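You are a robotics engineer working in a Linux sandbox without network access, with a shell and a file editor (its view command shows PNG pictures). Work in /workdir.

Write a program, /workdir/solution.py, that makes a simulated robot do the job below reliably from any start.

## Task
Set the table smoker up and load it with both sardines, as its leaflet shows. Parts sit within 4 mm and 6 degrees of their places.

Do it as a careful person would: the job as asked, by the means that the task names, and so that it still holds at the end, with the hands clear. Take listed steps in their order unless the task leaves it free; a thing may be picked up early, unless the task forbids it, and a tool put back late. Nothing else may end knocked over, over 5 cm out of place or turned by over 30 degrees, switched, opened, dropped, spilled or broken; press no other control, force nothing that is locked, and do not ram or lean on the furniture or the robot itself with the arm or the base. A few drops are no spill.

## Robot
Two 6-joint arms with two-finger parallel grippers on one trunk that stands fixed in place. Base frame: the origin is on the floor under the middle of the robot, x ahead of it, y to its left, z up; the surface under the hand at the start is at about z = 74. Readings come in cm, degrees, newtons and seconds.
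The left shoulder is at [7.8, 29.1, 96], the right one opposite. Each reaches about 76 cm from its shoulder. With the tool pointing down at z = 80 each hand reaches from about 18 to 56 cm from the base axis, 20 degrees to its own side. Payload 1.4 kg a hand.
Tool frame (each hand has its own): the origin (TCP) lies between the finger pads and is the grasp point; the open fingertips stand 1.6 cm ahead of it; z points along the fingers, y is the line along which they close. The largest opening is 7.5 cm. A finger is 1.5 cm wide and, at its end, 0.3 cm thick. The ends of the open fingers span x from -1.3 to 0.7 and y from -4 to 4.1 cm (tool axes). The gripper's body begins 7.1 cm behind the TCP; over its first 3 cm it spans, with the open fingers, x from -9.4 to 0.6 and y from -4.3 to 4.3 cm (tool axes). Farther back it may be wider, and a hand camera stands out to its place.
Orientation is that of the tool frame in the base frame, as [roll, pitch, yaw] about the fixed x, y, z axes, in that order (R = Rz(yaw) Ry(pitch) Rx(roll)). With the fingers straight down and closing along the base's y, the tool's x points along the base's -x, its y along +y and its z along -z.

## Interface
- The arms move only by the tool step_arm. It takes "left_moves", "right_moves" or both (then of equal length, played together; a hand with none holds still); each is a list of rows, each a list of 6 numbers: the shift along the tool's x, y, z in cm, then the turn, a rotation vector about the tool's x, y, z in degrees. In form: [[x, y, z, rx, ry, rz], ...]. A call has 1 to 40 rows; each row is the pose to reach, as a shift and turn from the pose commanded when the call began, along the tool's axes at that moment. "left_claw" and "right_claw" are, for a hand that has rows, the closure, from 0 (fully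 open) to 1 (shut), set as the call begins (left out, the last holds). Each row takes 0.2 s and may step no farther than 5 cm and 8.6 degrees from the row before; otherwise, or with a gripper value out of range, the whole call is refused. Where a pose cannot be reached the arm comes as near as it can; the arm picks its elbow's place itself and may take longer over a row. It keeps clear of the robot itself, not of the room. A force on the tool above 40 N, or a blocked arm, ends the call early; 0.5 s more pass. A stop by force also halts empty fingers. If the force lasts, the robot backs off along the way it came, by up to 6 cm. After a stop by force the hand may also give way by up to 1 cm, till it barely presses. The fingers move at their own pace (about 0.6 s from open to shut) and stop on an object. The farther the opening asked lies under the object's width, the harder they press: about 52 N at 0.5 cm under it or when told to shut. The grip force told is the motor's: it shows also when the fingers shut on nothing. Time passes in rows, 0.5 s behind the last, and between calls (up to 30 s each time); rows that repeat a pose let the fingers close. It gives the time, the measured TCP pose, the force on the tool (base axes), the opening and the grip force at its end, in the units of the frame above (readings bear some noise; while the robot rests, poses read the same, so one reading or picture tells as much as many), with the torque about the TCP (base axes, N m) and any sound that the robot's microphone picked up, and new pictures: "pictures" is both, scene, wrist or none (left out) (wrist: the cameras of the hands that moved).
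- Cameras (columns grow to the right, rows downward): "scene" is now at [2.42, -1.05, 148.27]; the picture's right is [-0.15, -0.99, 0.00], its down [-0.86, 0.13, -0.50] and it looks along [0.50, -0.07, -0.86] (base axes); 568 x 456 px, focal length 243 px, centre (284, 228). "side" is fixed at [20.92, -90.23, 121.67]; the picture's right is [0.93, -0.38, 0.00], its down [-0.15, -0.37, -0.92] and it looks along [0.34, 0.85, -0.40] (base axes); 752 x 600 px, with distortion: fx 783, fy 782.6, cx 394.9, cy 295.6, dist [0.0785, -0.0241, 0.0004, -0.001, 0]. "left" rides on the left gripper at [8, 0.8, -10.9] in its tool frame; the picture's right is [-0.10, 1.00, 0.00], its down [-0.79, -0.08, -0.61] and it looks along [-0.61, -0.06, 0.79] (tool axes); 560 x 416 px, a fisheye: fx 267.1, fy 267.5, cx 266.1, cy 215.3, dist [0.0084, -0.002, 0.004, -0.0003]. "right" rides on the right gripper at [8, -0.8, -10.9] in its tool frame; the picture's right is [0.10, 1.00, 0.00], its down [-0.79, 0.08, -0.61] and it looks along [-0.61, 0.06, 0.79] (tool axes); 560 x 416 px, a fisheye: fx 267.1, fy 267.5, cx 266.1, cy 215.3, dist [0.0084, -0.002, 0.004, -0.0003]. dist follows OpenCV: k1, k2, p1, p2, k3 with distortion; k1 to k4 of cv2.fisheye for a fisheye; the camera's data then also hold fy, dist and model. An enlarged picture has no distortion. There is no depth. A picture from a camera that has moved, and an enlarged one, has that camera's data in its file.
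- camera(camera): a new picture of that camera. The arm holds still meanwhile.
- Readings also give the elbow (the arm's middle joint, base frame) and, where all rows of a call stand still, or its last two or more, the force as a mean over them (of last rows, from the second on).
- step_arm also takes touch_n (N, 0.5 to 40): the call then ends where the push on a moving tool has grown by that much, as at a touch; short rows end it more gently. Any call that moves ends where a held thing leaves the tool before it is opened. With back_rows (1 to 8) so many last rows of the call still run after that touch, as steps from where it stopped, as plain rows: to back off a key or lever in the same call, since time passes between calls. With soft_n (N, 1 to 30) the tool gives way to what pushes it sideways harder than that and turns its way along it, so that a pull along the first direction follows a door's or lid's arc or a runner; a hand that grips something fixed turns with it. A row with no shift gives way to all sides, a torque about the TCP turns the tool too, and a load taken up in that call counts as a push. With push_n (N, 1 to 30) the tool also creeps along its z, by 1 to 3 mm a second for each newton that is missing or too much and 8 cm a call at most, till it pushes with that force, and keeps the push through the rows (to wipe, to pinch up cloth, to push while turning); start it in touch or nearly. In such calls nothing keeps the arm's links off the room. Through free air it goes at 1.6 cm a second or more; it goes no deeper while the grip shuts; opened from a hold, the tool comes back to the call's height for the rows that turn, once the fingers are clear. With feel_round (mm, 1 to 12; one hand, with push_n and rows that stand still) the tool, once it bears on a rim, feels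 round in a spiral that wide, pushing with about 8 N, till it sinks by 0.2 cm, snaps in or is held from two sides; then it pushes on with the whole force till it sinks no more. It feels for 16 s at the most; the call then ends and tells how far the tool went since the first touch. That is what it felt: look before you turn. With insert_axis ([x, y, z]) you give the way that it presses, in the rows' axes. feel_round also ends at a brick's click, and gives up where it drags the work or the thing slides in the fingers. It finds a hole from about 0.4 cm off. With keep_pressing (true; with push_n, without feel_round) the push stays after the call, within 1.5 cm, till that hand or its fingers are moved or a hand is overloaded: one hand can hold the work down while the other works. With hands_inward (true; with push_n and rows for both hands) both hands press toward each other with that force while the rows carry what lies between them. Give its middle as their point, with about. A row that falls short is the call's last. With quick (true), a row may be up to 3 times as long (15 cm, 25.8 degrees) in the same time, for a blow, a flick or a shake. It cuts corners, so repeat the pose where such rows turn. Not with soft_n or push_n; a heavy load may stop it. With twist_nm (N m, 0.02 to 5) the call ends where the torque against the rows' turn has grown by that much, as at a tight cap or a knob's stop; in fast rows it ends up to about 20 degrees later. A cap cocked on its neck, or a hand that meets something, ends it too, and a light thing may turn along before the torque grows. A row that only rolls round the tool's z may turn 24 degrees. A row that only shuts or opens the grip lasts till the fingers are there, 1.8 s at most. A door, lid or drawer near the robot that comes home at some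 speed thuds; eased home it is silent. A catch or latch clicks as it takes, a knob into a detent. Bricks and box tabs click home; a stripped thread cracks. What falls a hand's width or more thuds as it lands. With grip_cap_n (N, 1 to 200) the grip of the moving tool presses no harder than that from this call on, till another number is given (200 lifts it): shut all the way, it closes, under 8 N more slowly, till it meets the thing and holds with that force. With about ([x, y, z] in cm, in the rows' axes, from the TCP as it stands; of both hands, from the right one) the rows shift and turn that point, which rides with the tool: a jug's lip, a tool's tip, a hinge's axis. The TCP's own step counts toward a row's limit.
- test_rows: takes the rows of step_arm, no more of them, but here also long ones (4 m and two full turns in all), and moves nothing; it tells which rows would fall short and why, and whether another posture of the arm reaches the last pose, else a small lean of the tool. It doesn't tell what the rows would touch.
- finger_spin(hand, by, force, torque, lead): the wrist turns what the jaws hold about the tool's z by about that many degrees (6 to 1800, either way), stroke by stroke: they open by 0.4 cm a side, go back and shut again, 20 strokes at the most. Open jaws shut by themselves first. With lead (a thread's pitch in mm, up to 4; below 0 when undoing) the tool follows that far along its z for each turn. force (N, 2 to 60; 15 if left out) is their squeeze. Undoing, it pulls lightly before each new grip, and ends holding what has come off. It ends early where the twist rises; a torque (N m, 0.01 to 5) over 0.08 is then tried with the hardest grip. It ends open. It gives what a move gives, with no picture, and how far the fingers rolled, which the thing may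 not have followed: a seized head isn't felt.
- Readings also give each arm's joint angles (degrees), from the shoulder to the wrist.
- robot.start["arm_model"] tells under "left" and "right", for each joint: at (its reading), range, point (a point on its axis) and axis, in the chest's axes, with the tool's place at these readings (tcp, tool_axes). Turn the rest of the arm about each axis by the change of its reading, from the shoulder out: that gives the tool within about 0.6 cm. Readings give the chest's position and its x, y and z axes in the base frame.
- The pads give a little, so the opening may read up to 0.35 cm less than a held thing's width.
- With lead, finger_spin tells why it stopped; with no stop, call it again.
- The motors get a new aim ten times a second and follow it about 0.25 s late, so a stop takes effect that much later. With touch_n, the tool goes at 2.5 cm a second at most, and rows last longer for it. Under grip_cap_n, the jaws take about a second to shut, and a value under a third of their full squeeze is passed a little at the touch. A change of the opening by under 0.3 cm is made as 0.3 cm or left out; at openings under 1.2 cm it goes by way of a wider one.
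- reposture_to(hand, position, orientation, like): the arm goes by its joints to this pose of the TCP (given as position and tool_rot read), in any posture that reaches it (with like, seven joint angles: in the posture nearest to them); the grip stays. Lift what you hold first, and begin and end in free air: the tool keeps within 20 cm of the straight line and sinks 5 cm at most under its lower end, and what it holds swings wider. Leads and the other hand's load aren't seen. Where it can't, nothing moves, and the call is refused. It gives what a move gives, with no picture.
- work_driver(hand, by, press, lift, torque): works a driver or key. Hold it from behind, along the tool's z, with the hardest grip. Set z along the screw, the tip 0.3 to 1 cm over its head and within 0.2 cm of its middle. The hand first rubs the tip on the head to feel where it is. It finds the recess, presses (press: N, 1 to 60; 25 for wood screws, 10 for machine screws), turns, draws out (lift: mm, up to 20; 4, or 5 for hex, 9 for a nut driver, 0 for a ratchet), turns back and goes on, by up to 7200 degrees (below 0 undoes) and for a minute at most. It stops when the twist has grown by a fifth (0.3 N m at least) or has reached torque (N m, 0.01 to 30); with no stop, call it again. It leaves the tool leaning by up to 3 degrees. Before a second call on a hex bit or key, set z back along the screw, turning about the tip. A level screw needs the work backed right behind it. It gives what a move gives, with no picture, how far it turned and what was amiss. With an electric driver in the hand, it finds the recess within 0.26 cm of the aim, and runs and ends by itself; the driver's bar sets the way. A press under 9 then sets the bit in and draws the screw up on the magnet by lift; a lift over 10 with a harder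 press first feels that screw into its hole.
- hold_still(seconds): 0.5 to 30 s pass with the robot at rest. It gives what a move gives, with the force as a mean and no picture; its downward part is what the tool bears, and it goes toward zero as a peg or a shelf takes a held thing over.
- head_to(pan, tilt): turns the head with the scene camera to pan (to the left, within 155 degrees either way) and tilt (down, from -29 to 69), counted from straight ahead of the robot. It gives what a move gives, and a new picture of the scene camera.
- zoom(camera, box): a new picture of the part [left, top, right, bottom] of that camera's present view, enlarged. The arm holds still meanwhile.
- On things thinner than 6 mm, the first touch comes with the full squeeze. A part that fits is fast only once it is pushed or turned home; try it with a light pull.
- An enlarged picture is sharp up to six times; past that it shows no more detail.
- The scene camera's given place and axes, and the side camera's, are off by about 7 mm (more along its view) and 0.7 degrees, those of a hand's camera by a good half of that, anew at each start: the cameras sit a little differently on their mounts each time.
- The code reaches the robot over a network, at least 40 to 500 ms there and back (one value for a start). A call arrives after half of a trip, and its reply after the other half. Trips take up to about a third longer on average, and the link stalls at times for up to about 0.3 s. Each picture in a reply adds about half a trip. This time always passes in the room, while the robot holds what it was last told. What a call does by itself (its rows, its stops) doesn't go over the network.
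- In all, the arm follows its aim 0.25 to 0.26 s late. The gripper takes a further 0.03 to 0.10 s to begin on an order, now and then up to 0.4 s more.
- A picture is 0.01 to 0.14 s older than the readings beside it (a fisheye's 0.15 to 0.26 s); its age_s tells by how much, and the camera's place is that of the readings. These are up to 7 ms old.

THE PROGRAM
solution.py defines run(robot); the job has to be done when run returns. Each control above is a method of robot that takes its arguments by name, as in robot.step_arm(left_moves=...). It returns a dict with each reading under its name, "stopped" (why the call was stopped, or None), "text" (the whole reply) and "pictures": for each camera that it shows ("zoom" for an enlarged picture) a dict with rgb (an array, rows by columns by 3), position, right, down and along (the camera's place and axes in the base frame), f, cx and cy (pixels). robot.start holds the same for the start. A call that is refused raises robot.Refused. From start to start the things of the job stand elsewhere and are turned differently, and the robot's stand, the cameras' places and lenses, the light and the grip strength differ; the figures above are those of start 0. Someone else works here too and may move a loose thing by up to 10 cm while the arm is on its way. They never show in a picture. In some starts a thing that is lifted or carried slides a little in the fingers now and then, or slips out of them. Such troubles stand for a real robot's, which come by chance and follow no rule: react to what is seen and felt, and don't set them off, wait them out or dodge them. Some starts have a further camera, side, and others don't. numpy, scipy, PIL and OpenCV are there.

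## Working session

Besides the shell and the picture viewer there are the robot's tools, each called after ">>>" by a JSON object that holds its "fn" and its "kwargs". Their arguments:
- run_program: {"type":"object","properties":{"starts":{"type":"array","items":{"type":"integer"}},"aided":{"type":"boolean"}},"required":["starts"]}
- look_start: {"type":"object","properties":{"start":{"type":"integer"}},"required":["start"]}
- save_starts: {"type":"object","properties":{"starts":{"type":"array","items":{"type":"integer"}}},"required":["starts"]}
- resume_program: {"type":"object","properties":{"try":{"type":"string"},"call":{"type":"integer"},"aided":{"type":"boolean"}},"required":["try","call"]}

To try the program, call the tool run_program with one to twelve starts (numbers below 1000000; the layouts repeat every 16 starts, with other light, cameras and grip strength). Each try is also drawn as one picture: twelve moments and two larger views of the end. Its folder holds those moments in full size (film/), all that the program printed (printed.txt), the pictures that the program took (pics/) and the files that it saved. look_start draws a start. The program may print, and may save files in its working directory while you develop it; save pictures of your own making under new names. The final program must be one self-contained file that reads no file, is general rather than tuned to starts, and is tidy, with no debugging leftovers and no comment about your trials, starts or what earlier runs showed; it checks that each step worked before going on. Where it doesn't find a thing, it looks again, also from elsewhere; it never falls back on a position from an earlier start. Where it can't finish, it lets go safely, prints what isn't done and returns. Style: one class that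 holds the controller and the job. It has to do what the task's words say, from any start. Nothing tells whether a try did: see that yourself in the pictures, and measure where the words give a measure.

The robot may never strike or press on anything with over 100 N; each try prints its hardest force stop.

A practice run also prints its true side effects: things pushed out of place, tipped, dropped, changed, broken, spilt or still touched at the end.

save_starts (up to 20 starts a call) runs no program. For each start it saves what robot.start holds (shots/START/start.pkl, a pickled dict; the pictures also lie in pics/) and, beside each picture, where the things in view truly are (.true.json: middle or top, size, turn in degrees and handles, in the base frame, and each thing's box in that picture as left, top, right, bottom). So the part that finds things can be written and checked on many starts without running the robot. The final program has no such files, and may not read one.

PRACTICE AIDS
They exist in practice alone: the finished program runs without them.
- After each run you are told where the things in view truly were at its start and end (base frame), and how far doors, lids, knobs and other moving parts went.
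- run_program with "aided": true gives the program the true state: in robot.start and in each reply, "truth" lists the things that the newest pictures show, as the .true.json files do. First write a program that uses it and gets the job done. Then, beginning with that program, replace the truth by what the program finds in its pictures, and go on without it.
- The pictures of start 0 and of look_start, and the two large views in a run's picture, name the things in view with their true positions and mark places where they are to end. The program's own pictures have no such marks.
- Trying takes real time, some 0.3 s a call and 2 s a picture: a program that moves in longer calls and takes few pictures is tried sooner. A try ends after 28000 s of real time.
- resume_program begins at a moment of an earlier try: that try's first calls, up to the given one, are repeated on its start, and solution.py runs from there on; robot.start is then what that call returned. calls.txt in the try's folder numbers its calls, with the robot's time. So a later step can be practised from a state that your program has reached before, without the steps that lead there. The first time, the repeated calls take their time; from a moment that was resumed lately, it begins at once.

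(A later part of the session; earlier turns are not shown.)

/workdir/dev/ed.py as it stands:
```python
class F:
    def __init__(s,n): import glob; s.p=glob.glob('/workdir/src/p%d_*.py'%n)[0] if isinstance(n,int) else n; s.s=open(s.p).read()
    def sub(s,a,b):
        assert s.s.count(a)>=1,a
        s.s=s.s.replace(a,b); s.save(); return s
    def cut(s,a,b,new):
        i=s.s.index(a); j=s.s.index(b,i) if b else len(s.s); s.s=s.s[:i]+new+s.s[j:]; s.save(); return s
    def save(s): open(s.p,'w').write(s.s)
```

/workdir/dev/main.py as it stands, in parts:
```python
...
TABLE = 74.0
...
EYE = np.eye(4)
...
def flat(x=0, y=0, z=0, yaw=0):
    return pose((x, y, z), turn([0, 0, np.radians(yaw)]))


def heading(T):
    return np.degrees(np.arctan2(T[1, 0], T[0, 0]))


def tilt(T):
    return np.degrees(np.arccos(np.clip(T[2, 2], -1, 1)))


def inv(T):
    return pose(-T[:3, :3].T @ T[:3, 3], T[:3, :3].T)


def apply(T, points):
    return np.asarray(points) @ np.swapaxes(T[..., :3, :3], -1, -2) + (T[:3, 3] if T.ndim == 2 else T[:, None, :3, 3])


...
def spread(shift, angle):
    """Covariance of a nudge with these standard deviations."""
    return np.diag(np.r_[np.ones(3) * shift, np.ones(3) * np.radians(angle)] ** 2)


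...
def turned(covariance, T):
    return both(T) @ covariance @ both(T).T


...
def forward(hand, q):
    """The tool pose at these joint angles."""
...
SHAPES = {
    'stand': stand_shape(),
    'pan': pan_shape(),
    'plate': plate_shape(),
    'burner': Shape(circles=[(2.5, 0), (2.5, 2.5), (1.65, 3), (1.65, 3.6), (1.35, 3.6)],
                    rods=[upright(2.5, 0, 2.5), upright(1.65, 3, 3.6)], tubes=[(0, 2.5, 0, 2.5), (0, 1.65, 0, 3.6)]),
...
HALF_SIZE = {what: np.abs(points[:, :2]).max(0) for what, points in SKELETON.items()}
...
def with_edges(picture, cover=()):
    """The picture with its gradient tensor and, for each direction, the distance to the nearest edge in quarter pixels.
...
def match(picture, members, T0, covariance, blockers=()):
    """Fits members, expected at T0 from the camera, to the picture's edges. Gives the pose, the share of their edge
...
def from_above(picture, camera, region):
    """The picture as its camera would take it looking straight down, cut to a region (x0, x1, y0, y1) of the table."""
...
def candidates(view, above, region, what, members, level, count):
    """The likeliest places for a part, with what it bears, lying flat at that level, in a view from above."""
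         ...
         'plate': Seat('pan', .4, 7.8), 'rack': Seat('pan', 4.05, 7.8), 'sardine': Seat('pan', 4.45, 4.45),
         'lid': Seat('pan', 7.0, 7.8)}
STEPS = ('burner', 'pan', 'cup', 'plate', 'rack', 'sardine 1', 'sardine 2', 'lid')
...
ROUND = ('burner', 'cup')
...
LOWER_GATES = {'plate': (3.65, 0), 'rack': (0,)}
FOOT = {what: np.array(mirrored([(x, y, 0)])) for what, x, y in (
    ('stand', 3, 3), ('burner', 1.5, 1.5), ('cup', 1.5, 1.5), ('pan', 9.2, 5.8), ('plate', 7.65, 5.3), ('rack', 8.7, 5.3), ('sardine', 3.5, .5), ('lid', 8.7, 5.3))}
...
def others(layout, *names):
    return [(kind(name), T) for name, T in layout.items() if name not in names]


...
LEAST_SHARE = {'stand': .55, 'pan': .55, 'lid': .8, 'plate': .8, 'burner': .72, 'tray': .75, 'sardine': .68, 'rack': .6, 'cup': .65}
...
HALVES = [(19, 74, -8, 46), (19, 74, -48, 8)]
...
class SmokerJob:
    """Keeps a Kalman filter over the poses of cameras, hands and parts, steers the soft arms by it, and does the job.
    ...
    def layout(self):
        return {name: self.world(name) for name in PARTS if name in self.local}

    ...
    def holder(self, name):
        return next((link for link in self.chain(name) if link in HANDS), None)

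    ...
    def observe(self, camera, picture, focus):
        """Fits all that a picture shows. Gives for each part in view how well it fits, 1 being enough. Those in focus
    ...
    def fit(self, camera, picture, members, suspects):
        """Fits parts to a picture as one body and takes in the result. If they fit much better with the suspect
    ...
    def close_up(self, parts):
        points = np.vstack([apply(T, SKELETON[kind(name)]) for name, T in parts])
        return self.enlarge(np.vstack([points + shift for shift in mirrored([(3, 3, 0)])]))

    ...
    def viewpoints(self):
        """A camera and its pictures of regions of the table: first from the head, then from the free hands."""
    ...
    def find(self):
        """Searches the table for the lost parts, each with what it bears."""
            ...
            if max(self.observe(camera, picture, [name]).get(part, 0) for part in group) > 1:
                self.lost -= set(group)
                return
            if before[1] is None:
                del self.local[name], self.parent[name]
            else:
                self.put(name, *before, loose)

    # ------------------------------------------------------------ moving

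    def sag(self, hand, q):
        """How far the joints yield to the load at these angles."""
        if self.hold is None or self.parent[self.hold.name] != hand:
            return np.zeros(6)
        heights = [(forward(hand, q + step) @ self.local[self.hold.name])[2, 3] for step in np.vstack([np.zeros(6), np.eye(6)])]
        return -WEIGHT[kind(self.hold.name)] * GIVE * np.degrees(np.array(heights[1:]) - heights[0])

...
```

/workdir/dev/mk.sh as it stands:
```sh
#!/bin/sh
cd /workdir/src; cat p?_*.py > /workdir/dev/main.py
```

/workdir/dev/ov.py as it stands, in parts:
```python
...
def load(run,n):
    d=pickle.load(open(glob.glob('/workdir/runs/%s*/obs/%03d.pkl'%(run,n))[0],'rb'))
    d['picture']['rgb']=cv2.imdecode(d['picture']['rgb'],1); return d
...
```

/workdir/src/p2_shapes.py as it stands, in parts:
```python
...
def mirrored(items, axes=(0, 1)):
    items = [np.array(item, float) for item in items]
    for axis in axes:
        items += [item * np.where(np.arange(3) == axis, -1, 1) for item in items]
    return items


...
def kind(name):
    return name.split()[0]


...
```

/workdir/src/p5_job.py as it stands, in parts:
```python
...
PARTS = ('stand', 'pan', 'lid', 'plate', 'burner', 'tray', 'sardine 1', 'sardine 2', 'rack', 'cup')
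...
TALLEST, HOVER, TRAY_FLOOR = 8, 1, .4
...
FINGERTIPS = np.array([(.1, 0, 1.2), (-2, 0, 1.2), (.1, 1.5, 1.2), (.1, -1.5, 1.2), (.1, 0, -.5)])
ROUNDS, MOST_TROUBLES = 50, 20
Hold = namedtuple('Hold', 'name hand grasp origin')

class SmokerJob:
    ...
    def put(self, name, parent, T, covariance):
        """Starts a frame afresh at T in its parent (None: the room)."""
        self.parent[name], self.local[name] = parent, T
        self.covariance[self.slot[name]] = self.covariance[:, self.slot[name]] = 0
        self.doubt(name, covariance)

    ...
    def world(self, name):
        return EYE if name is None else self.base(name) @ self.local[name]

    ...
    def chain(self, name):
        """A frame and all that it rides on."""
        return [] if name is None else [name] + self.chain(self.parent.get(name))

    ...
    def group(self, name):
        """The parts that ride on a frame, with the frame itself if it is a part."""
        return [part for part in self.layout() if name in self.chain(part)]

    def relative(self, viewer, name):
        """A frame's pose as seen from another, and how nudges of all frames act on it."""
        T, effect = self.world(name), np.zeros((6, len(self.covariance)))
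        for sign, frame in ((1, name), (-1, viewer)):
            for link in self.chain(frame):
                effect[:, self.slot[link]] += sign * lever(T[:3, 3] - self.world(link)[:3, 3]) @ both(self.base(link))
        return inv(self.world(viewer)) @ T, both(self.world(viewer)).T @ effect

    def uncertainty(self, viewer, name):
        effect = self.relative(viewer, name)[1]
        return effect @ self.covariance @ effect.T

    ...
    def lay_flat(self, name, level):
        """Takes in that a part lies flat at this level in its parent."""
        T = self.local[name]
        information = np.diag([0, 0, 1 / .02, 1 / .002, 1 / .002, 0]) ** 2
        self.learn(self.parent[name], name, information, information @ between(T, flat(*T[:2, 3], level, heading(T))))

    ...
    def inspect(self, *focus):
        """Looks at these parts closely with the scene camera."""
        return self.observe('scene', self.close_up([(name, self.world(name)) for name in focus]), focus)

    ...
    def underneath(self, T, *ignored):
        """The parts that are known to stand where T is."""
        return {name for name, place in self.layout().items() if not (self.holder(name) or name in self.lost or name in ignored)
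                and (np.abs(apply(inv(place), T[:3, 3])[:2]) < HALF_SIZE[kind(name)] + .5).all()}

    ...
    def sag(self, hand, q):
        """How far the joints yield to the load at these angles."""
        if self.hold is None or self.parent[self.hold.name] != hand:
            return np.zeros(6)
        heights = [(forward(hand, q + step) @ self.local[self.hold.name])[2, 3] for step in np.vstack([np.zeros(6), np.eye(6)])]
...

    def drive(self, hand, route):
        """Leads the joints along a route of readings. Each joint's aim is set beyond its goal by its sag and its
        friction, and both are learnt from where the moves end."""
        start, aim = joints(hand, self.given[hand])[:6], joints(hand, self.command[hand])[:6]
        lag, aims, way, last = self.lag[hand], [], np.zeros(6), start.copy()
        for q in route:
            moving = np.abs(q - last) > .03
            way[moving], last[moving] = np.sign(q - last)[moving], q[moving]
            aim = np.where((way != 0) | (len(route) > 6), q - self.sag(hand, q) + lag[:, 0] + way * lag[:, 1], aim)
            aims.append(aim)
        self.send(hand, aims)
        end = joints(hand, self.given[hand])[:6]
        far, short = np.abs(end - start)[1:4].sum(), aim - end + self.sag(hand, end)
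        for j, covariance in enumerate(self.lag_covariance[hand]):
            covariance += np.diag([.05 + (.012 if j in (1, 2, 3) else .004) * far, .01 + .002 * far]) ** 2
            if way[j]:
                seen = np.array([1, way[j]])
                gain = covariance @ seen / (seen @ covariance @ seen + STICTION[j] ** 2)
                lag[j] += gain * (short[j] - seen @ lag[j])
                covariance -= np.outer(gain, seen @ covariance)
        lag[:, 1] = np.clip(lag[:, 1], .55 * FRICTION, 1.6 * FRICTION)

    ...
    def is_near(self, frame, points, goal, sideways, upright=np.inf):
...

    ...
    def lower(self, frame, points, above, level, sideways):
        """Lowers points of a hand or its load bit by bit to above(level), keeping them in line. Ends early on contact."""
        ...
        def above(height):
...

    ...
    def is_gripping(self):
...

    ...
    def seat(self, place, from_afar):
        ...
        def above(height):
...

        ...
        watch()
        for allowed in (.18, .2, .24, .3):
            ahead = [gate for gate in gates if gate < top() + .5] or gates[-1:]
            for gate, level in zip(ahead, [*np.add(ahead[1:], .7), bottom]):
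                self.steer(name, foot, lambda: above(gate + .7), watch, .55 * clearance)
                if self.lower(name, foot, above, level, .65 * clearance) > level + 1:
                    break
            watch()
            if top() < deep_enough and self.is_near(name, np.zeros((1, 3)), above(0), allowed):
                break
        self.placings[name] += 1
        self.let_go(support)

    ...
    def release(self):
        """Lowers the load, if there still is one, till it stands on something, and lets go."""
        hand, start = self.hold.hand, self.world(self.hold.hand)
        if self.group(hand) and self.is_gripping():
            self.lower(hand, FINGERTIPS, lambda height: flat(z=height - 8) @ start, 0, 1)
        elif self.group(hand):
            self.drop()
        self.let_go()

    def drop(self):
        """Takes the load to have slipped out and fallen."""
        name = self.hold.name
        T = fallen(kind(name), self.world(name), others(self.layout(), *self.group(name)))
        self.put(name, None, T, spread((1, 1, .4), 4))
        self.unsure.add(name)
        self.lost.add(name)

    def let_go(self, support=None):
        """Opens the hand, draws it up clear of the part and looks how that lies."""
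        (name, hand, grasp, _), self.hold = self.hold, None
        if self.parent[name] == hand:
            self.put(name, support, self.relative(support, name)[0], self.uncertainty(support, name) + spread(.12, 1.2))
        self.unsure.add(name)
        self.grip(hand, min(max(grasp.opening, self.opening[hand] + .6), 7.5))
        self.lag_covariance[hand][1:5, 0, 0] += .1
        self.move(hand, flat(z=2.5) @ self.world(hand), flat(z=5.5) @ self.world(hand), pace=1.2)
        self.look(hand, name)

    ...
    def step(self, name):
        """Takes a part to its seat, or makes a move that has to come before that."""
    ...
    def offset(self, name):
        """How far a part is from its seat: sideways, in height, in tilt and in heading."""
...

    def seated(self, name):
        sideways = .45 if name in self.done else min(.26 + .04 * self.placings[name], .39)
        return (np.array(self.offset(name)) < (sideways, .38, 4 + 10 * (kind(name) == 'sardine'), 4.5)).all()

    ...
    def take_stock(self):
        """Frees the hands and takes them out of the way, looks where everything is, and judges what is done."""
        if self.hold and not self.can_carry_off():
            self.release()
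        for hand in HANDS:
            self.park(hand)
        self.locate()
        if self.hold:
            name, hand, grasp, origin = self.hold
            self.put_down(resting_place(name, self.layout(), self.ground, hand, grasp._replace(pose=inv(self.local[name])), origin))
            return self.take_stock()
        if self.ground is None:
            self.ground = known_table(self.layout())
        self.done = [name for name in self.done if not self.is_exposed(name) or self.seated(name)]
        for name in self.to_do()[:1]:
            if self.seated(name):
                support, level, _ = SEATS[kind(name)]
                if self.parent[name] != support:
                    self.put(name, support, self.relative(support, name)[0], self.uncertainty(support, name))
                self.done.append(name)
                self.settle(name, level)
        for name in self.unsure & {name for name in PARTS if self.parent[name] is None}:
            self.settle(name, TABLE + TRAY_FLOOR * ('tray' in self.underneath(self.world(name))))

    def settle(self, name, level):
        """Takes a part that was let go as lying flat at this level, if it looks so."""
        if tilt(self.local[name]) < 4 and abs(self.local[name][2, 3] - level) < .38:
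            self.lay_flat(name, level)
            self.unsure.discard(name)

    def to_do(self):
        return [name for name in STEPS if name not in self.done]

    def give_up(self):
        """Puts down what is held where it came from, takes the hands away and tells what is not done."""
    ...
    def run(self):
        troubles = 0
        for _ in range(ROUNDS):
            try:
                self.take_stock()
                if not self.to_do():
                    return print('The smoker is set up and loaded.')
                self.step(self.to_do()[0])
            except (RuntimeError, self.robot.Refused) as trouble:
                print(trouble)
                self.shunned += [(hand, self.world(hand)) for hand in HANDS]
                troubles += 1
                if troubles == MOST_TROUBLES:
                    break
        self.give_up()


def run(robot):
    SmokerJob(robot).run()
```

```bash
cd /workdir/dev; export OMP_NUM_THREADS=1; rm -rf ../src_bak4; cp -r ../src ../src_bak4; python3 - <<'E'
from ed import F
f=F(5)
f.sub("""            aim = np.where((way != 0) | (len(route) > 6), q - self.sag(hand, q) + lag[:, 0] + way * lag[:, 1], aim)
""","""            lead = lag[:, 0] + way * lag[:, 1] - self.sag(hand, q)
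            lead *= min(1, LONGEST_LEAD / np.linalg.norm((forward(hand, q + lead) - forward(hand, q))[:3, 3]))
            aim = np.where((way != 0) | (len(route) > 6), q + lead, aim)
""")
f.sub("""ROUNDS, MOST_TROUBLES = 50, 20
""","""LONGEST_LEAD = 8.3  # an aim much farther ahead of the tool makes the arm count as blocked
ROUNDS, MOST_TROUBLES, MOST_REPEATS = 50, 20, 5
""")
f.cut("        hand, start = self.hold.hand, self.world(self.hold.hand)\n","    def drop(self)","""        hand, start = self.hold.hand, self.world(self.hold.hand)
        try:
            if self.group(hand) and not self.is_gripping():
                self.drop()
            elif self.group(hand) and self.hold.name != 'stand':
                self.lower(hand, FINGERTIPS, lambda height: flat(z=height - 8) @ start, 0, 1)
        finally:
            self.let_go()

""")
f.sub("self.opening[hand] + .6), 7.5))","self.opening[hand] + 1.1), 7.5))")
f.sub("self.is_near(name, np.zeros((1, 3)), above(0), allowed)","self.is_near(name, foot.mean(0)[None], above(0), allowed)")
f.cut("        for name in self.to_do()[:1]:\n","    def to_do(self)","""        for name in self.to_do()[:1]:
            support, level, _ = SEATS[kind(name)]
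            if name in self.unsure and self.offset(name)[0] < 1.6:
                if self.parent[name] != support:
                    self.put(name, support, self.relative(support, name)[0], self.uncertainty(support, name))
                self.settle(name, level)
                self.inspect(*self.chain(name))
            if self.parent[name] == support and name not in self.unsure | self.lost and self.seated(name):
                self.done.append(name)
        for name in self.unsure & {name for name in PARTS if self.parent[name] is None}:
            self.settle(name, TABLE + TRAY_FLOOR * ('tray' in self.underneath(self.world(name))))

    def settle(self, name, level):
        \"\"\"Takes a part that was let go as lying flat at this level, if it looks so. A fish's roll hardly shows.\"\"\"
        if tilt(self.local[name]) < 4 + 10 * (kind(name) == 'sardine') and abs(self.local[name][2, 3] - level) < .38:
            self.lay_flat(name, level)
            self.unsure.discard(name)

""")
f.sub("(sideways, .38, 4 + 10 * (kind(name) == 'sardine'), 4.5)","(sideways, .38, 5.5, 4.5)")
f.cut("        troubles = 0\n","def run(robot)","""        troubles = []
        for _ in range(ROUNDS):
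            try:
                self.take_stock()
                if not self.to_do():
                    return print('The smoker is set up and loaded.')
                self.step(self.to_do()[0])
            except (RuntimeError, self.robot.Refused) as trouble:
                print(trouble)
                self.shunned += [(hand, self.world(hand)) for hand in HANDS]
                troubles.append(str(trouble))
                if len(troubles) == MOST_TROUBLES or troubles.count(troubles[-1]) == MOST_REPEATS:
                    break
        self.give_up()


""")
g=F(4)
g.cut("FOOT = {","# Holds","""FOOT = {what: np.array(mirrored([corner])) for what, corner in (
    ('stand', (3, 3, 0)), ('burner', (1.5, 1.5, 0)), ('cup', (1.5, 1.5, 0)), ('pan', (9.2, 5.8, 0)), ('plate', (7.65, 5.3, 0)),
    ('rack', (8.7, 5.3, 0)), ('sardine', (3.5, .2, .8)), ('lid', (8.7, 5.3, 0)))}

""")
g.sub("Seat('pan', 7.0, 7.8)","Seat('pan', 7.05, 7.8)")
E
grep -n "def find" -A62 ../src/p5_job.py | head -5
```

```text
229:    def find(self):
230-        """Searches the table for the lost parts, each with what it bears."""
231-        for camera, pictures in self.viewpoints():
232-            eye = self.world(camera)
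233-            views = [(with_edges(picture), *from_above(picture, eye, region), region) for picture, region in pictures]
```

```bash
cd /workdir/dev; export OMP_NUM_THREADS=1; python3 - <<'E'
from ed import F
f=F(5)
f.cut("    def find(self):\n","    # ------------------------------------------------------------ moving",'''    def find(self):
        """Searches for the lost parts, each with what it bears."""
        for camera, pictures in self.viewpoints():
            eye = self.world(camera)
            views = [(with_edges(picture), *from_above(picture, eye, region), region) for picture, region in pictures]
            for search_for in (self.find_flat, self.find_askew):
                for name in PARTS:
                    if name in self.lost and not self.holder(name):
                        search_for(name, camera, eye, views)
            if all(map(self.holder, self.lost)):
                return
        if self.lost != {'tray'} or self.ground is None:
            raise RuntimeError('not found: ' + ', '.join(sorted(self.lost)))

    def members(self, name):
        return [(SHAPES[kind(part)], self.relative(name, part)[0]) for part in self.group(name)] or [(SHAPES[kind(name)], EYE)]

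    def offers(self, name, eye, views, level, loose, things=()):
        """Likely poses of a part as seen from eye, the best first, each with the picture that shows it."""
        members, blockers = self.members(name), [(SHAPES[what], inv(eye) @ T, .08) for what, T in things]
        found = [(match(picture, members, inv(eye) @ T, turned(loose + spread(.3, .3), inv(eye)), blockers), picture)
                 for picture, view, above, region in views for T in candidates(view, above, region, kind(name), members, level, 6)]
        found.sort(key=lambda entry: -entry[0].share)
        return [(fit.pose, picture) for fit, picture in found if fit.share > LEAST_SHARE[kind(name)] - .1]

    def underneath(self, T, *ignored):
        """The parts that are known to stand where T is."""
        return {name for name, place in self.layout().items() if not (self.holder(name) or name in self.lost or name in ignored)
                and (np.abs(apply(inv(place), T[:3, 3])[:2]) < HALF_SIZE[kind(name)] + .5).all()}

    def find_flat(self, name, camera, eye, views):
        """Searches for a part lying flat on the table, or a fish on the tray."""
        what, group = kind(name), self.group(name)
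        loose = spread((.5, .5, .05), (.3, .3, 3 * (what not in ROUND)))
        for seen, picture in self.offers(name, eye, views, TABLE, loose):
            eye = self.world(camera)
            T = eye @ seen
            covered = self.underneath(T, *group)
            if covered - ({'tray'} if what == 'sardine' else set()):
                continue
            level = TABLE + TRAY_FLOOR * bool(covered)
            T = flat(*(T[:2, 3] + (eye[:2, 3] - T[:2, 3]) * (level - T[2, 3]) / (eye[2, 3] - T[2, 3])), level, heading(T))
            if len(group) > 1 and abs(heading(inv(self.world(name)) @ T)) > 90:
                T = T @ flat(yaw=180)
            picture = self.close_up([(name, T)]) if camera == 'scene' else picture
            if what == 'sardine':
                edges, wide = with_edges(picture), turned(4 * loose, inv(eye))
                fits = [match(edges, self.members(name), inv(eye) @ T @ flat(yaw=flip), wide) for flip in (0, 180)]
                T = eye @ max(fits, key=lambda fit: fit.score).pose
            doubt = spread((.7, .7, .03), (.1, .1, 3 * (what not in ROUND)))
            if self.confirm(name, camera, picture, flat(*T[:2, 3], level, heading(T)), doubt, False):
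                return

    def find_askew(self, name, camera, eye, views):
        """Searches for a part that was let go, lying in any way on other things near there."""
        if name in self.unsure:
            last, loose = self.world(name), spread((.5, .5, 1.2), (7, 7, 3 * (kind(name) not in ROUND)))
            things = others(self.layout(), *self.group(name), *self.lost, *filter(self.holder, self.layout()))
            for seen, picture in self.offers(name, eye, views, max(last[2, 3], TABLE + .7), loose, things):
                T = self.world(camera) @ seen
                if np.linalg.norm(T[:2, 3] - last[:2, 3]) < 10:
                    if self.confirm(name, camera, self.close_up([(name, T)]) if camera == 'scene' else picture, T, loose, True):
                        return

    def confirm(self, name, camera, picture, T, covariance, unsure):
        """Takes a part to be at T if the picture bears that out."""
        before, was_unsure = (self.parent.get(name), self.local.get(name)), set(self.unsure)
        self.put(name, None, T, covariance)
        (self.unsure.add if unsure else self.unsure.discard)(name)
        shares = self.observe(camera, picture, [name])
        if max(shares.get(part, 0) for part in self.group(name)) > 1:
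            self.lost -= set(self.group(name))
            return True
        if before[1] is None:
            del self.local[name], self.parent[name]
        else:
            self.put(name, *before, covariance)
        self.unsure = was_unsure
        return False

''')
E
sh mk.sh; python3 -c "import tracer"; grep -n "TROUBLE\|FOUND\|#21[89]\|#22[0-3]" ../runs/012_start2/trace.txt | head -12 | cut -c1-150; grep -n "reposture" ../runs/012_start2/calls.txt | tail -n +8 | head -8; cat fish2.py | head -20
```

```text
11:FOUND sta[51 -5]116 pan[46 24]81 lid[29 22]96 pla[52 -28]17 bur[36 -12]0 tra[29 2]90 sar[27 2]-90 sar[32 2]-90 rac[32 -31]65 cup[28 -12]-0 missing 
742:   #218 s pan*96 sta*87 lid*80 [-.00 .06 -.12][-0.1 -0.2 0.2] err[.10 -5.05 -.39]-0.0
745:   #219 l tra 18 lid*91 [-.07 -.37 .02][3.0 0.3 2.2] 
747:   #220 s   
748:   #221 s   
749:   #222 s pan*94 sta*86 lid*47 [-.00 -.00 -.00][0.0 -0.0 0.0] err[.06 -5.03 -.07]-0.3
750:   #223 s pan*95 sta*86 [-.00 -.00 -.00][-0.0 0.0 -0.0] err[.11 -.21 .06]-0.3
761:FOUND  missing {'lid'}
762:TROUBLE not found: lid
778:FOUND  missing {'lid'}
779:TROUBLE not found: lid
795:FOUND  missing {'lid'}
303:303 575.4 s reposture_to
340:340 650.6 s reposture_to
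397:397 756.2 s reposture_to
504:504 925.7 s reposture_to
517:517 952.2 s reposture_to
523:523 968.3 s reposture_to
536:536 994.7 s reposture_to
542:542 1011.6 s reposture_to
import sys,glob,pickle
from ov import *
rows=[]
def rect(d,n,z):
    p=d['picture']; S=60
    x,y=np.meshgrid(np.arange(-8,8,1/S)+.5/S,np.arange(2.2,-2.2,-1/S)-.5/S)
    px=project(p,apply(d['after'][n],np.dstack([x,y,x*0+z]))).astype(np.float32)
    im=cv2.remap(p['rgb'],px[...,0],px[...,1],cv2.INTER_CUBIC)
    for u in range(-7,8): cv2.line(im,((u+8)*S,0),((u+8)*S,10),(255,0,0),1); 
    pts=outline(SHAPES['sardine'],inv(d['after'][n])[:3,3],.4)[0]; e=inv(d['after'][n])[:3,3]
    pts=pts+(e-pts)*((z-pts[:,2])/(e[2]-pts[:,2]))[:,None]
    for a,b,_ in pts: cv2.circle(im,(int((a+8)*S),int((2.2-b)*S)),1,(255,0,0),-1)
    cv2.putText(im,'%s eye %s'%(d['camera'],np.round(e)),(4,26),0,.5,(255,255,0),1)
    return im
for a in sys.argv[1:]:
    r,n,k=a.split(':'); d=load(r,int(n)); rows.append(rect(d,'sardine '+k,.8))
if len(rows)%2: rows.append(0*rows[0])
cv2.imwrite('/workdir/v/a.png',np.vstack([np.hstack(rows[i:i+2]) for i in range(0,len(rows),2)])[...,::-1])
```

```bash
cd /workdir/dev; export OMP_NUM_THREADS=1; cat > t_askew.py <<'E'
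from tracer import *
from ov import load
import time
j=SmokerJob.__new__(SmokerJob)
for k,v in pickle.loads(load('012_start2',222)['state']).items(): setattr(j,k,v)
frames=('scene','left','right','left camera','right camera')+PARTS
j.slot={n:slice(6*i,6*i+6) for i,n in enumerate(frames)}
j.lost={'lid'}; j.close_up=lambda parts:load('012_start2',222)['picture']
eye=j.world('scene'); pics=[load('012_start2',n)['picture'] for n in (220,221)]
views=[(with_edges(p),*from_above(p,eye,r),r) for p,r in zip(pics,HALVES)]
t=time.time(); j.find_flat('lid','scene',eye,views); print(j.lost,j.unsure,time.time()-t)
j.find_askew('lid','scene',eye,views); print(j.lost,j.unsure,time.time()-t)
T=j.relative('pan','lid')[0]; print(f(T[:3,3]),tilt(T),heading(T))
E
python3 t_askew.py
```

```text
{'lid'} {'sardine 2', 'lid'} 2.00830340385437
set() {'sardine 2', 'lid'} 5.2646324634552
[.05 4.87 7.77] 4.2735713930219035 -179.72705929287733
```

>>> {"fn": "run_program", "kwargs": {"starts": [4,5,6,7,9,43], "aided": true}}

```text
start 4: the program ran to its end; ended at 1745 s after 859 calls; force stops 0; side effects: none; picture: runs/014_start4/film.png
truly, at the start (base frame, cm): smoker stand middle [55.1, 2.7, 77.7], turned 179.0 degrees; spirit burner middle [46.9, -9.7, 75.8], turned -128.0 degrees; smoke pan middle [56.1, 24.6, 77.9], turned -89.0 degrees; wood chip cup middle [31.5, -12.7, 75.0], turned 39.0 degrees; drip plate middle [60.3, -26.1, 75.7], turned -94.0 degrees; wire rack middle [33.8, -30.1, 75.5], turned -100.0 degrees; sardine middle [30.8, 1.1, 75.2], turned -86.0 degrees; sardine middle [36.4, 1.5, 75.2], turned -86.0 degrees; smoker lid middle [40.0, 21.9, 75.9], turned -92.0 degrees; sardine tray middle [33.6, 1.3, 74.4], turned -86.0 degrees;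 wall clamp middle [37.4, -48.3, 76.5], turned 0.0 degrees; end wall middle [42.2, -49.0, 78.5], turned -90.0 degrees
truly, at the end (base frame, cm): smoker stand middle [48.6, -6.0, 77.7], turned -105.0 degrees; spirit burner middle [48.5, -6.0, 76.4], turned -8.0 degrees; smoke pan middle [48.7, -5.9, 84.1], turned -105.0 degrees; wood chip cup middle [48.7, -5.8, 81.6], turned 65.0 degrees; drip plate middle [48.9, -6.0, 82.3], turned -105.0 degrees; wire rack middle [48.9, -5.8, 85.7], turned -105.0 degrees; sardine middle [46.4, -5.3, 85.3], turned -103.0 degrees; sardine middle [51.7, -6.5, 85.4], turned -105.0 degrees; smoker lid middle [48.8, -6.1, 89.2], turned -105.0 degrees; wall clamp middle [37.4, -48.3, 76.5], turned 0.0 degrees; end wall middle [42.2, -49.0, 78.5], turned -90.0 degrees; wall clamp middle [37.4, -58.7, 76.5], turned 0.0 degrees; end wall middle [42.2, -58.0, 78.5], turned -90.0 degrees; long wall middle [47.0, -53.5, 78.5], turned -90.0 degrees; draining rack middle [44.6, -53.5, 75.0], turned -90.0 degrees; long wall middle [51.8, -53.5, 78.5], turned -90.0 degrees
done 8 looks 362 real 2715 [(408, 'cup is not where it was'), (460, 'cup is not in hand as it was'), (472, 'put cup'), (1137, 'right  4 (right hand): arm was blocked (hand o'), (1182, 'sardine 2 is not where it was'), (1210, 'sardine 1 is not where it was'), (1235, 'sardine 1 is not where it was'), (1290, 'reseat sardine 1'), (1298, 'sardine 1 is not in hand as it was'), (1311, 'put sardine 1'), (1489, 'reseat sardine 2'), (1507, 'sardine 2 is not in hand as it was'), (1522, 'put sardine 2'), (1531, 'right  20 (right hand): held thing left tool; '), (1739, 'The smoker is set up and loaded.')]

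start 5: the program ran to its end; ended at 1130 s after 496 calls; force stops 0; side effects: none; picture: runs/014_start5/film.png
truly, at the start (base frame, cm): smoker stand middle [52.0, 5.3, 77.7], turned -82.0 degrees; spirit burner middle [37.8, -9.2, 75.8], turned 150.0 degrees; smoke pan middle [48.9, 29.2, 77.9], turned -88.0 degrees; wood chip cup middle [26.2, -4.3, 75.0], turned -155.0 degrees; drip plate middle [50.3, -24.8, 75.7], turned -22.0 degrees; wire rack middle [30.3, -25.1, 75.5], turned -5.0 degrees; sardine middle [30.1, 8.7, 75.2], turned -92.0 degrees; sardine middle [35.7, 8.6, 75.2], turned -92.0 degrees; smoker lid middle [29.2, 28.1, 75.9], turned -88.0 degrees; sardine tray middle [32.9, 8.7, 74.4], turned -92.0 degrees; wall clamp middle [32.4, -43.3, 76.5], turned 0.0 degrees; end wall middle [37.2, -44.0, 78.5], turned -90.0 degrees
truly, at the end (base frame, cm): smoker stand middle [44.0, -5.2, 77.7], turned -112.0 degrees; spirit burner middle [44.0, -5.1, 76.4], turned -171.0 degrees; smoke pan middle [44.0, -5.2, 84.1], turned -112.0 degrees; wood chip cup middle [44.0, -5.3, 81.6], turned 93.0 degrees; drip plate middle [44.0, -5.4, 82.3], turned 68.0 degrees; wire rack middle [43.9, -5.0, 85.7], turned -112.0 degrees; sardine middle [46.4, -6.1, 85.4], turned -110.0 degrees; sardine middle [35.7, 8.6, 75.2], turned -92.0 degrees; smoker lid middle [29.2, 28.1, 75.9], turned -88.0 degrees; wall clamp middle [32.4, -43.3, 76.5], turned 0.0 degrees; end wall middle [37.2, -44.0, 78.5], turned -90.0 degrees; long wall middle [42.0, -48.5, 78.5], turned -90.0 degrees; end wall middle [37.2, -53.0, 78.5], turned -90.0 degrees; wall clamp middle [32.4, -53.7, 76.5], turned 0.0 degrees; draining rack middle [39.6, -48.5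, 75.0], turned -90.0 degrees; long wall middle [46.8, -48.5, 78.5], turned -90.0 degrees
done 5 looks 216 real 1952 [(540, 'right  7 (right hand): held thing left tool; c'), (939, 'reseat sardine 1'), (1012, 'sardine 1 is not where it was'), (1044, 'sardine 1 is not where it was'), (1074, 'sardine 1 is not where it was'), (1097, 'sardine 1 is not where it was'), (1120, 'sardine 1 is not where it was'), (1130, 'Not done: sardine 1, sardine 2, lid')]

start 6: the program ran to its end; ended at 1036 s after 477 calls; force stops 0; side effects: none; picture: runs/014_start6/film.png
truly, at the start (base frame, cm): smoker stand middle [53.9, 6.4, 77.7], turned -98.0 degrees; spirit burner middle [38.7, -7.0, 75.8], turned -95.0 degrees; smoke pan middle [56.7, 30.1, 77.9], turned -78.0 degrees; wood chip cup middle [29.2, -7.0, 75.0], turned -117.0 degrees; drip plate middle [54.6, -24.3, 75.7], turned 42.0 degrees; wire rack middle [35.5, -24.5, 75.5], turned -84.0 degrees; sardine middle [31.8, 8.2, 75.2], turned -85.0 degrees; sardine middle [37.4, 8.7, 75.2], turned -85.0 degrees; smoker lid middle [34.0, 30.2, 75.9], turned 90.0 degrees; sardine tray middle [34.6, 8.5, 74.4], turned -85.0 degrees; wall clamp middle [37.4, -43.3, 76.5], turned 0.0 degrees
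truly, at the end (base frame, cm): smoker stand middle [45.9, -5.7, 77.7], turned -143.0 degrees; spirit burner middle [45.8, -5.6, 76.4], turned -59.0 degrees; smoke pan middle [46.0, -5.8, 84.1], turned -143.0 degrees; wood chip cup middle [46.1, -5.7, 81.6], turned 98.0 degrees; drip plate middle [46.1, -5.7, 82.3], turned 38.0 degrees; wire rack middle [46.2, -5.8, 85.7], turned -143.0 degrees; sardine middle [47.8, -8.4, 85.4], turned -139.0 degrees; sardine middle [44.4, -3.4, 85.4], turned -139.0 degrees; smoker lid middle [46.1, -5.8, 89.2], turned 37.0 degrees; wall clamp middle [37.4, -43.3, 76.5], turned 0.0 degrees; end wall middle [42.2, -44.0, 78.5], turned -90.0 degrees; wall clamp middle [37.4, -53.7, 76.5], turned 0.0 degrees; end wall middle [42.2, -53.0, 78.5], turned -90.0 degrees; long wall middle [47.0, -48.5, 78.5], turned -90.0 degrees; draining rack middle [44.6, -48.5, 75.0], turned -90.0 degrees; long wall middle [51.8, -48.5, 78.5], turned -90.0 degrees
done 8 looks 214 real 1887 [(924, 'sardine 2 is not where it was'), (1028, 'The smoker is set up and loaded.')]

start 7: the program ran to its end; ended at 1701 s after 856 calls; force stops 0; side effects: none; picture: runs/014_start7/film.png
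truly, at the start (base frame, cm): smoker stand middle [58.2, -7.9, 77.7], turned -89.0 degrees; spirit burner middle [52.6, -24.5, 75.8], turned -10.0 degrees; smoke pan middle [54.3, 14.2, 77.9], turned 174.0 degrees; wood chip cup middle [42.0, -16.6, 75.0], turned -67.0 degrees; drip plate middle [55.5, -38.6, 75.7], turned -3.0 degrees; wire rack middle [34.9, -32.2, 75.5], turned -107.0 degrees; sardine middle [35.4, -3.7, 75.2], turned -85.0 degrees; sardine middle [40.9, -3.3, 75.2], turned -85.0 degrees; smoker lid middle [35.4, 17.7, 75.9], turned -91.0 degrees; sardine tray middle [38.2, -3.5, 74.4], turned -85.0 degrees; wall clamp middle [37.4, -53.3, 76.5], turned 0.0 degrees; end wall middle [42.2, -54.0, 78.5], turned -90.0 degrees; long wall middle [47.0, -58.5, 78.5], turned -90.0 degrees; draining rack middle [44.6, -58.5, 75.0], turned -90.0 degrees
truly, at the end (base frame, cm): smoker stand middle [54.3, -19.5, 77.7], turned -124.0 degrees; spirit burner middle [54.4, -19.4, 76.4], turned 70.0 degrees; smoke pan middle [54.4, -19.5, 84.1], turned -124.0 degrees; wood chip cup middle [54.4, -19.5, 81.6], turned -71.0 degrees; drip plate middle [54.5, -19.6, 82.3], turned 56.0 degrees; wire rack middle [54.5, -19.5, 85.7], turned -124.0 degrees; sardine middle [56.7, -21.1, 85.4], turned -127.0 degrees; sardine middle [52.2, -18.1, 85.4], turned -123.0 degrees; smoker lid middle [54.4, -19.5, 89.2], turned -124.0 degrees; wall clamp middle [37.4, -53.3, 76.5], turned 0.0 degrees; end wall middle [42.2, -54.0, 78.5], turned -90.0 degrees; long wall middle [47.0, -58.5, 78.5], turned -90.0 degrees; wall clamp middle [37.4, -63.7, 76.5], turned 0.0 degrees; end wall middle [42.2, -63.0, 78.5], turned -90.0 degrees; draining rack middle [44.6, -58.5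, 75.0], turned -90.0 degrees; long wall middle [51.8, -58.5, 78.5], turned -90.0 degrees
done 8 looks 383 real 2621 [(168, 'right  6 (right hand): held thing left tool; c'), (220, 'right  12 (right hand): held thing left tool; '), (564, 'reseat cup'), (590, 'cup is not in hand as it was'), (601, 'put cup'), (755, 'right  8 (right hand): held thing left tool; c'), (1050, 'sardine 1 is not in hand as it was'), (1061, 'put sardine 1'), (1281, 'sardine 2 is not in hand as it was'), (1292, 'put sardine 2'), (1502, 'fingers shut to 1.98 cm on sardine 2'), (1527, 'sardine 2 is not where it was'), (1572, 'reseat sardine 2'), (1694, 'The smoker is set up and loaded.')]

start 9: the program ran to its end; ended at 1154 s after 472 calls; force stops 0; side effects: none; picture: runs/014_start9/film.png
truly, at the start (base frame, cm): smoker stand middle [58.1, 1.2, 77.7], turned 97.0 degrees; spirit burner middle [45.1, -7.8, 75.8], turned -102.0 degrees; smoke pan middle [58.0, 28.6, 77.9], turned -94.0 degrees; wood chip cup middle [36.2, -7.9, 75.0], turned 71.0 degrees; drip plate middle [59.9, -22.4, 75.7], turned -3.0 degrees; wire rack middle [42.8, -24.7, 75.5], turned -85.0 degrees; sardine middle [37.6, 5.9, 75.2], turned -84.0 degrees; sardine middle [43.2, 6.4, 75.2], turned -84.0 degrees; smoker lid middle [39.8, 29.5, 75.9], turned -173.0 degrees; sardine tray middle [40.4, 6.2, 74.4], turned -84.0 degrees; wall clamp middle [42.4, -43.3, 76.5], turned 0.0 degrees; end wall middle [47.2, -44.0, 78.5], turned -90.0 degrees
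truly, at the end (base frame, cm): smoker stand middle [53.9, -6.6, 77.7], turned 10.0 degrees; spirit burner middle [53.9, -6.6, 76.4], turned -119.0 degrees; smoke pan middle [54.0, -6.7, 84.1], turned -170.0 degrees; wood chip cup middle [54.1, -6.7, 81.6], turned -7.0 degrees; drip plate middle [54.1, -6.6, 82.3], turned 11.0 degrees; wire rack middle [54.2, -6.8, 85.7], turned -170.0 degrees; sardine middle [54.4, -9.6, 85.4], turned -170.0 degrees; sardine middle [53.6, -4.3, 85.4], turned -170.0 degrees; smoker lid middle [54.1, -6.8, 89.2], turned -170.0 degrees; wall clamp middle [42.4, -43.3, 76.5], turned 0.0 degrees; end wall middle [47.2, -44.0, 78.5], turned -90.0 degrees; wall clamp middle [42.4, -53.7, 76.5], turned 0.0 degrees; end wall middle [47.2, -53.0, 78.5], turned -90.0 degrees; long wall middle [52.0, -48.5, 78.5], turned -90.0 degrees; draining rack middle [49.6, -48.5, 75.0], turned -90.0 degrees; long wall middle [56.8, -48.5, 78.5], turned -90.0 degrees
done 8 looks 217 real 1931 [(555, 'plate is not where it was'), (1145, 'The smoker is set up and loaded.')]

start 43: the program ran to its end; ended at 2229 s after 1004 calls; force stops 0; side effects: none; picture: runs/014_start43/film.png
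truly, at the start (base frame, cm): smoker stand middle [62.3, -0.5, 77.7], turned -87.0 degrees; spirit burner middle [46.4, -11.7, 75.8], turned -91.0 degrees; smoke pan middle [54.7, 23.9, 77.9], turned -93.0 degrees; wood chip cup middle [37.2, -12.9, 75.0], turned -75.0 degrees; drip plate middle [61.6, -24.4, 75.7], turned -89.0 degrees; wire rack middle [39.7, -28.8, 75.5], turned -82.0 degrees; sardine middle [42.1, 1.9, 75.2], turned -84.0 degrees; sardine middle [47.6, 2.4, 75.2], turned -84.0 degrees; smoker lid middle [38.5, 22.5, 75.9], turned -83.0 degrees; sardine tray middle [44.8, 2.2, 74.4], turned -84.0 degrees
truly, at the end (base frame, cm): smoker stand middle [57.1, -12.1, 77.7], turned -162.0 degrees; spirit burner middle [57.1, -12.1, 76.4], turned -102.0 degrees; smoke pan middle [57.2, -12.0, 84.1], turned -162.0 degrees; wood chip cup middle [57.2, -12.1, 81.6], turned -11.0 degrees; drip plate middle [57.3, -12.0, 82.3], turned 19.0 degrees; wire rack middle [57.4, -12.1, 85.7], turned 18.0 degrees; sardine middle [56.3, -9.5, 85.4], turned -164.0 degrees; sardine middle [58.2, -14.7, 85.4], turned -163.0 degrees; smoker lid middle [57.2, -12.0, 89.2], turned -163.0 degrees; wall clamp middle [42.4, -48.3, 76.5], turned 0.0 degrees; end wall middle [47.2, -49.0, 78.5], turned -90.0 degrees; wall clamp middle [42.4, -58.7, 76.5], turned 0.0 degrees; end wall middle [47.2, -58.0, 78.5], turned -90.0 degrees; long wall middle [52.0, -53.5, 78.5], turned -90.0 degrees; draining rack middle [49.6, -53.5, 75.0], turned -90.0 degrees; long wall middle [56.8, -53.5, 78.5], turned -90.0 degrees
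done 8 looks 419 real 3098 [(173, 'plate is not where it was'), (236, 'put plate'), (402, 'put pan'), (468, 'right  12 (right hand): arm was blocked; comma'), (484, 'put pan'), (517, 'right  4 (right hand): arm was blocked; comman'), (534, 'put pan'), (651, 'right  12 (right hand): arm was blocked; comma'), (667, 'put pan'), (769, 'put pan'), (846, 'put pan'), (924, 'put pan'), (1000, 'put pan'), (1081, 'put pan'), (1519, 'reseat plate'), (1768, 'put sardine 1'), (1870, 'sardine 1 is not in hand as it was'), (1882, 'put sardine 1'), (2223, 'The smoker is set up and loaded.')]
```

```bash
cd /workdir/dev; for s in 4 5 6 7 9 43; do echo "== $s"; grep "SEATED" ../runs/014_start$s/trace.txt | cut -c1-130; done
```

```text
== 4
SEATED burner [.12 .01 .02 .00] true [-0.1 0.1 0.0 -0.0 0.0] err[-.01 -.06 .01 -.00]
SEATED pan [.22 .00 .19 .08] true [-0.1 -0.1 -0.0 0.0 0.0] err[-.03 -.05 .00 .08]
SEATED cup [.22 .00 .08 .00] true [0.1 0.1 0.0 -0.0 0.0] err[.12 -.00 .00 -.00]
SEATED plate [.03 .01 .15 .26] true [-0.1 -0.1 0.0 0.0 0.0] err[.08 .08 .01 -.26]
SEATED rack [.16 .01 .02 .24] true [-0.1 0.1 -0.0 0.0 0.0] err[.08 .10 .03 -.24]
SEATED sardine 1 [.09 .15 2.68 1.54] true [-0.1 -2.7 -0.0 1.0 0.0] err[.01 -.05 -.08 .54]
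UNSEATED sardine 1 [.51 .29 4.05 .83] true [-0.0 -3.0 -0.0 1.0 0.0] err[.08 -.30 -.22 -.17]
UNSEATED sardine 1 [.51 .29 4.05 .83] true [-0.0 -3.0 -0.0 1.0 0.0] err[.08 -.30 -.22 -.17]
UNSEATED sardine 1 [.49 .28 4.13 .79] true [-0.0 -3.0 -0.0 1.0 0.0] err[.08 -.28 -.21 -.21]
UNSEATED sardine 1 [.49 .28 4.16 .78] true [-0.0 -3.0 -0.0 1.0 0.0] err[.07 -.28 -.22 -.22]
SEATED sardine 1 [.10 .01 .16 .59] true [0.1 -2.8 -0.0 0.0 0.0] err[-.06 -.07 .08 .59]
SEATED sardine 2 [.18 .02 .21 .81] true [-0.0 2.4 -0.1 2.0 167.0] err[.08 .22 .12 -1.19]
SEATED lid [.20 .01 .40 .33] true [-0.2 -0.1 0.1 0.0 0.0] err[.12 -.03 -.04 -.33]
== 5
SEATED burner [.09 .00 .06 .00] true [0.0 0.1 0.0 -0.0 0.0] err[.05 -.05 -.00 .00]
SEATED pan [.16 .01 .08 .18] true [-0.1 -0.1 -0.0 0.0 0.0] err[-.01 .01 .01 .18]
SEATED cup [.08 .00 .02 .00] true [-0.0 -0.0 0.0 0.0 0.0] err[.00 .07 .00 -.00]
SEATED plate [.17 .01 .07 .08] true [-0.1 0.1 0.0 0.0 0.0] err[-.03 -.01 -.01 .08]
SEATED rack [.06 .05 .08 .01] true [0.0 -0.1 -0.0 0.0 0.0] err[.02 .09 .10 -.01]
UNSEATED sardine 1 [.43 .00 .02 .35] true [0.2 -2.4 -0.0 -1.0 0.0] err[-.07 .06 .06 .65]
== 6
SEATED burner [.13 .01 .02 .00] true [-0.0 0.1 0.0 0.0 0.0] err[.06 .02 -.01 -.00]
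SEATED pan [.14 .04 .09 .12] true [0.0 -0.1 -0.0 0.0 0.0] err[.04 .01 .04 -.12]
SEATED cup [.05 .00 .04 .00] true [0.1 0.0 0.0 0.0 0.0] err[-.10 .00 .00 -.00]
SEATED plate [.11 .02 .07 .20] true [0.1 0.0 0.0 1.0 0.0] err[-.05 .04 .02 -.80]
SEATED rack [.23 .01 .08 .02] true [0.1 0.0 -0.0 1.0 0.0] err[.09 .01 .04 -.98]
SEATED sardine 1 [.26 .03 .21 3.30] true [-0.0 -2.9 -0.0 4.0 0.0] err[-.14 -.08 .03 -.70]
SEATED sardine 2 [.16 .00 .14 3.35] true [0.2 2.9 -0.0 4.0 0.0] err[-.11 .03 .03 -.65]
SEATED lid [.22 .00 .21 .10] true [0.1 -0.1 0.1 0.0 0.0] err[.07 -.09 -.05 .10]
== 7
SEATED burner [.10 .01 .02 .00] true [0.0 0.1 0.0 -0.0 0.0] err[.00 .00 -.01 .00]
SEATED pan [.12 .01 .13 .40] true [0.2 -0.1 -0.0 0.0 0.0] err[-.11 .02 .01 .40]
SEATED cup [.06 .00 .02 .00] true [-0.1 0.1 0.0 0.0 0.0] err[.02 -.02 -.00 .00]
SEATED plate [.04 .02 .14 .16] true [-0.1 0.1 0.0 0.0 0.0] err[.07 -.04 .02 -.16]
SEATED rack [.17 .09 .73 .05] true [0.1 -0.0 -0.0 0.0 0.0] err[-.18 -.13 .14 .05]
SEATED sardine 1 [.14 .00 .07 2.04] true [0.1 2.7 -0.0 -2.0 0.0] err[-.01 -.08 .06 -.04]
UNSEATED sardine 2 [.35 .37 2.86 3.07] true [0.3 -2.3 -0.0 0.0 0.0] err[.03 -.51 .41 3.08]
SEATED sardine 2 [.03 .00 .05 1.88] true [0.1 -2.6 -0.0 1.0 0.0] err[-.05 -.13 .04 .88]
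SEATED lid [.16 .00 .33 .27] true [0.0 0.0 0.1 0.0 0.0] err[-.06 .14 -.05 -.27]
== 9
SEATED burner [.10 .00 .04 .00] true [0.0 0.1 0.0 0.0 0.0] err[-.07 -.03 -.00 -.00]
SEATED pan [.15 .02 .17 .26] true [-0.0 -0.1 -0.0 0.0 0.0] err[.11 .02 -.02 .26]
SEATED cup [.02 .00 .03 .00] true [0.1 -0.0 -0.0 -0.0 0.0] err[-.09 .02 -.00 -.00]
SEATED plate [.12 .03 .11 .11] true [0.2 0.2 0.0 0.0 0.0] err[-.14 -.08 .03 .11]
SEATED rack [.17 .03 .17 .21] true [0.2 0.1 -0.0 0.0 0.0] err[-.05 -.04 .08 -.22]
SEATED sardine 1 [.15 .02 .23 .18] true [-0.1 -2.7 -0.0 0.0 0.0] err[-.06 -.09 .03 .18]
SEATED sardine 2 [.21 .00 .11 .54] true [0.0 2.4 -0.0 0.0 0.0] err[-.04 .11 .04 -.54]
SEATED lid [.28 .02 .23 .02] true [0.1 -0.1 0.1 0.0 0.0] err[.12 -.04 -.03 -.02]
== 43
SEATED burner [.08 .01 .06 .00] true [-0.1 0.0 0.0 0.0 0.0] err[.03 .04 .01 -.00]
SEATED pan [.09 .00 .13 .58] true [-0.0 -0.0 -0.0 0.0 0.0] err[.09 -.00 .00 .58]
SEATED cup [.12 .01 .06 .00] true [-0.0 -0.0 -0.0 -0.0 0.0] err[-.11 .01 -.01 .00]
UNSEATED plate [.33 .02 .11 .22] true [0.4 0.1 0.0 0.0 0.0] err[-.10 -.06 .02 .22]
SEATED plate [.09 .03 .12 .61] true [0.2 0.0 0.0 1.0 0.0] err[-.13 -.07 .03 -.39]
SEATED rack [.17 .02 .19 .12] true [0.1 -0.1 -0.0 0.0 0.0] err[.11 .11 .07 -.12]
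SEATED sardine 1 [.07 .00 .10 1.31] true [0.1 -2.8 -0.0 -1.0 0.0] err[.00 -.04 .07 -.31]
SEATED sardine 2 [.14 .00 .17 1.80] true [-0.1 2.7 -0.0 -2.0 0.0] err[-.01 .00 .03 .19]
SEATED lid [.15 .00 .19 .64] true [-0.0 -0.0 0.1 -1.0 0.0] err[.14 -.02 -.05 .35]
```

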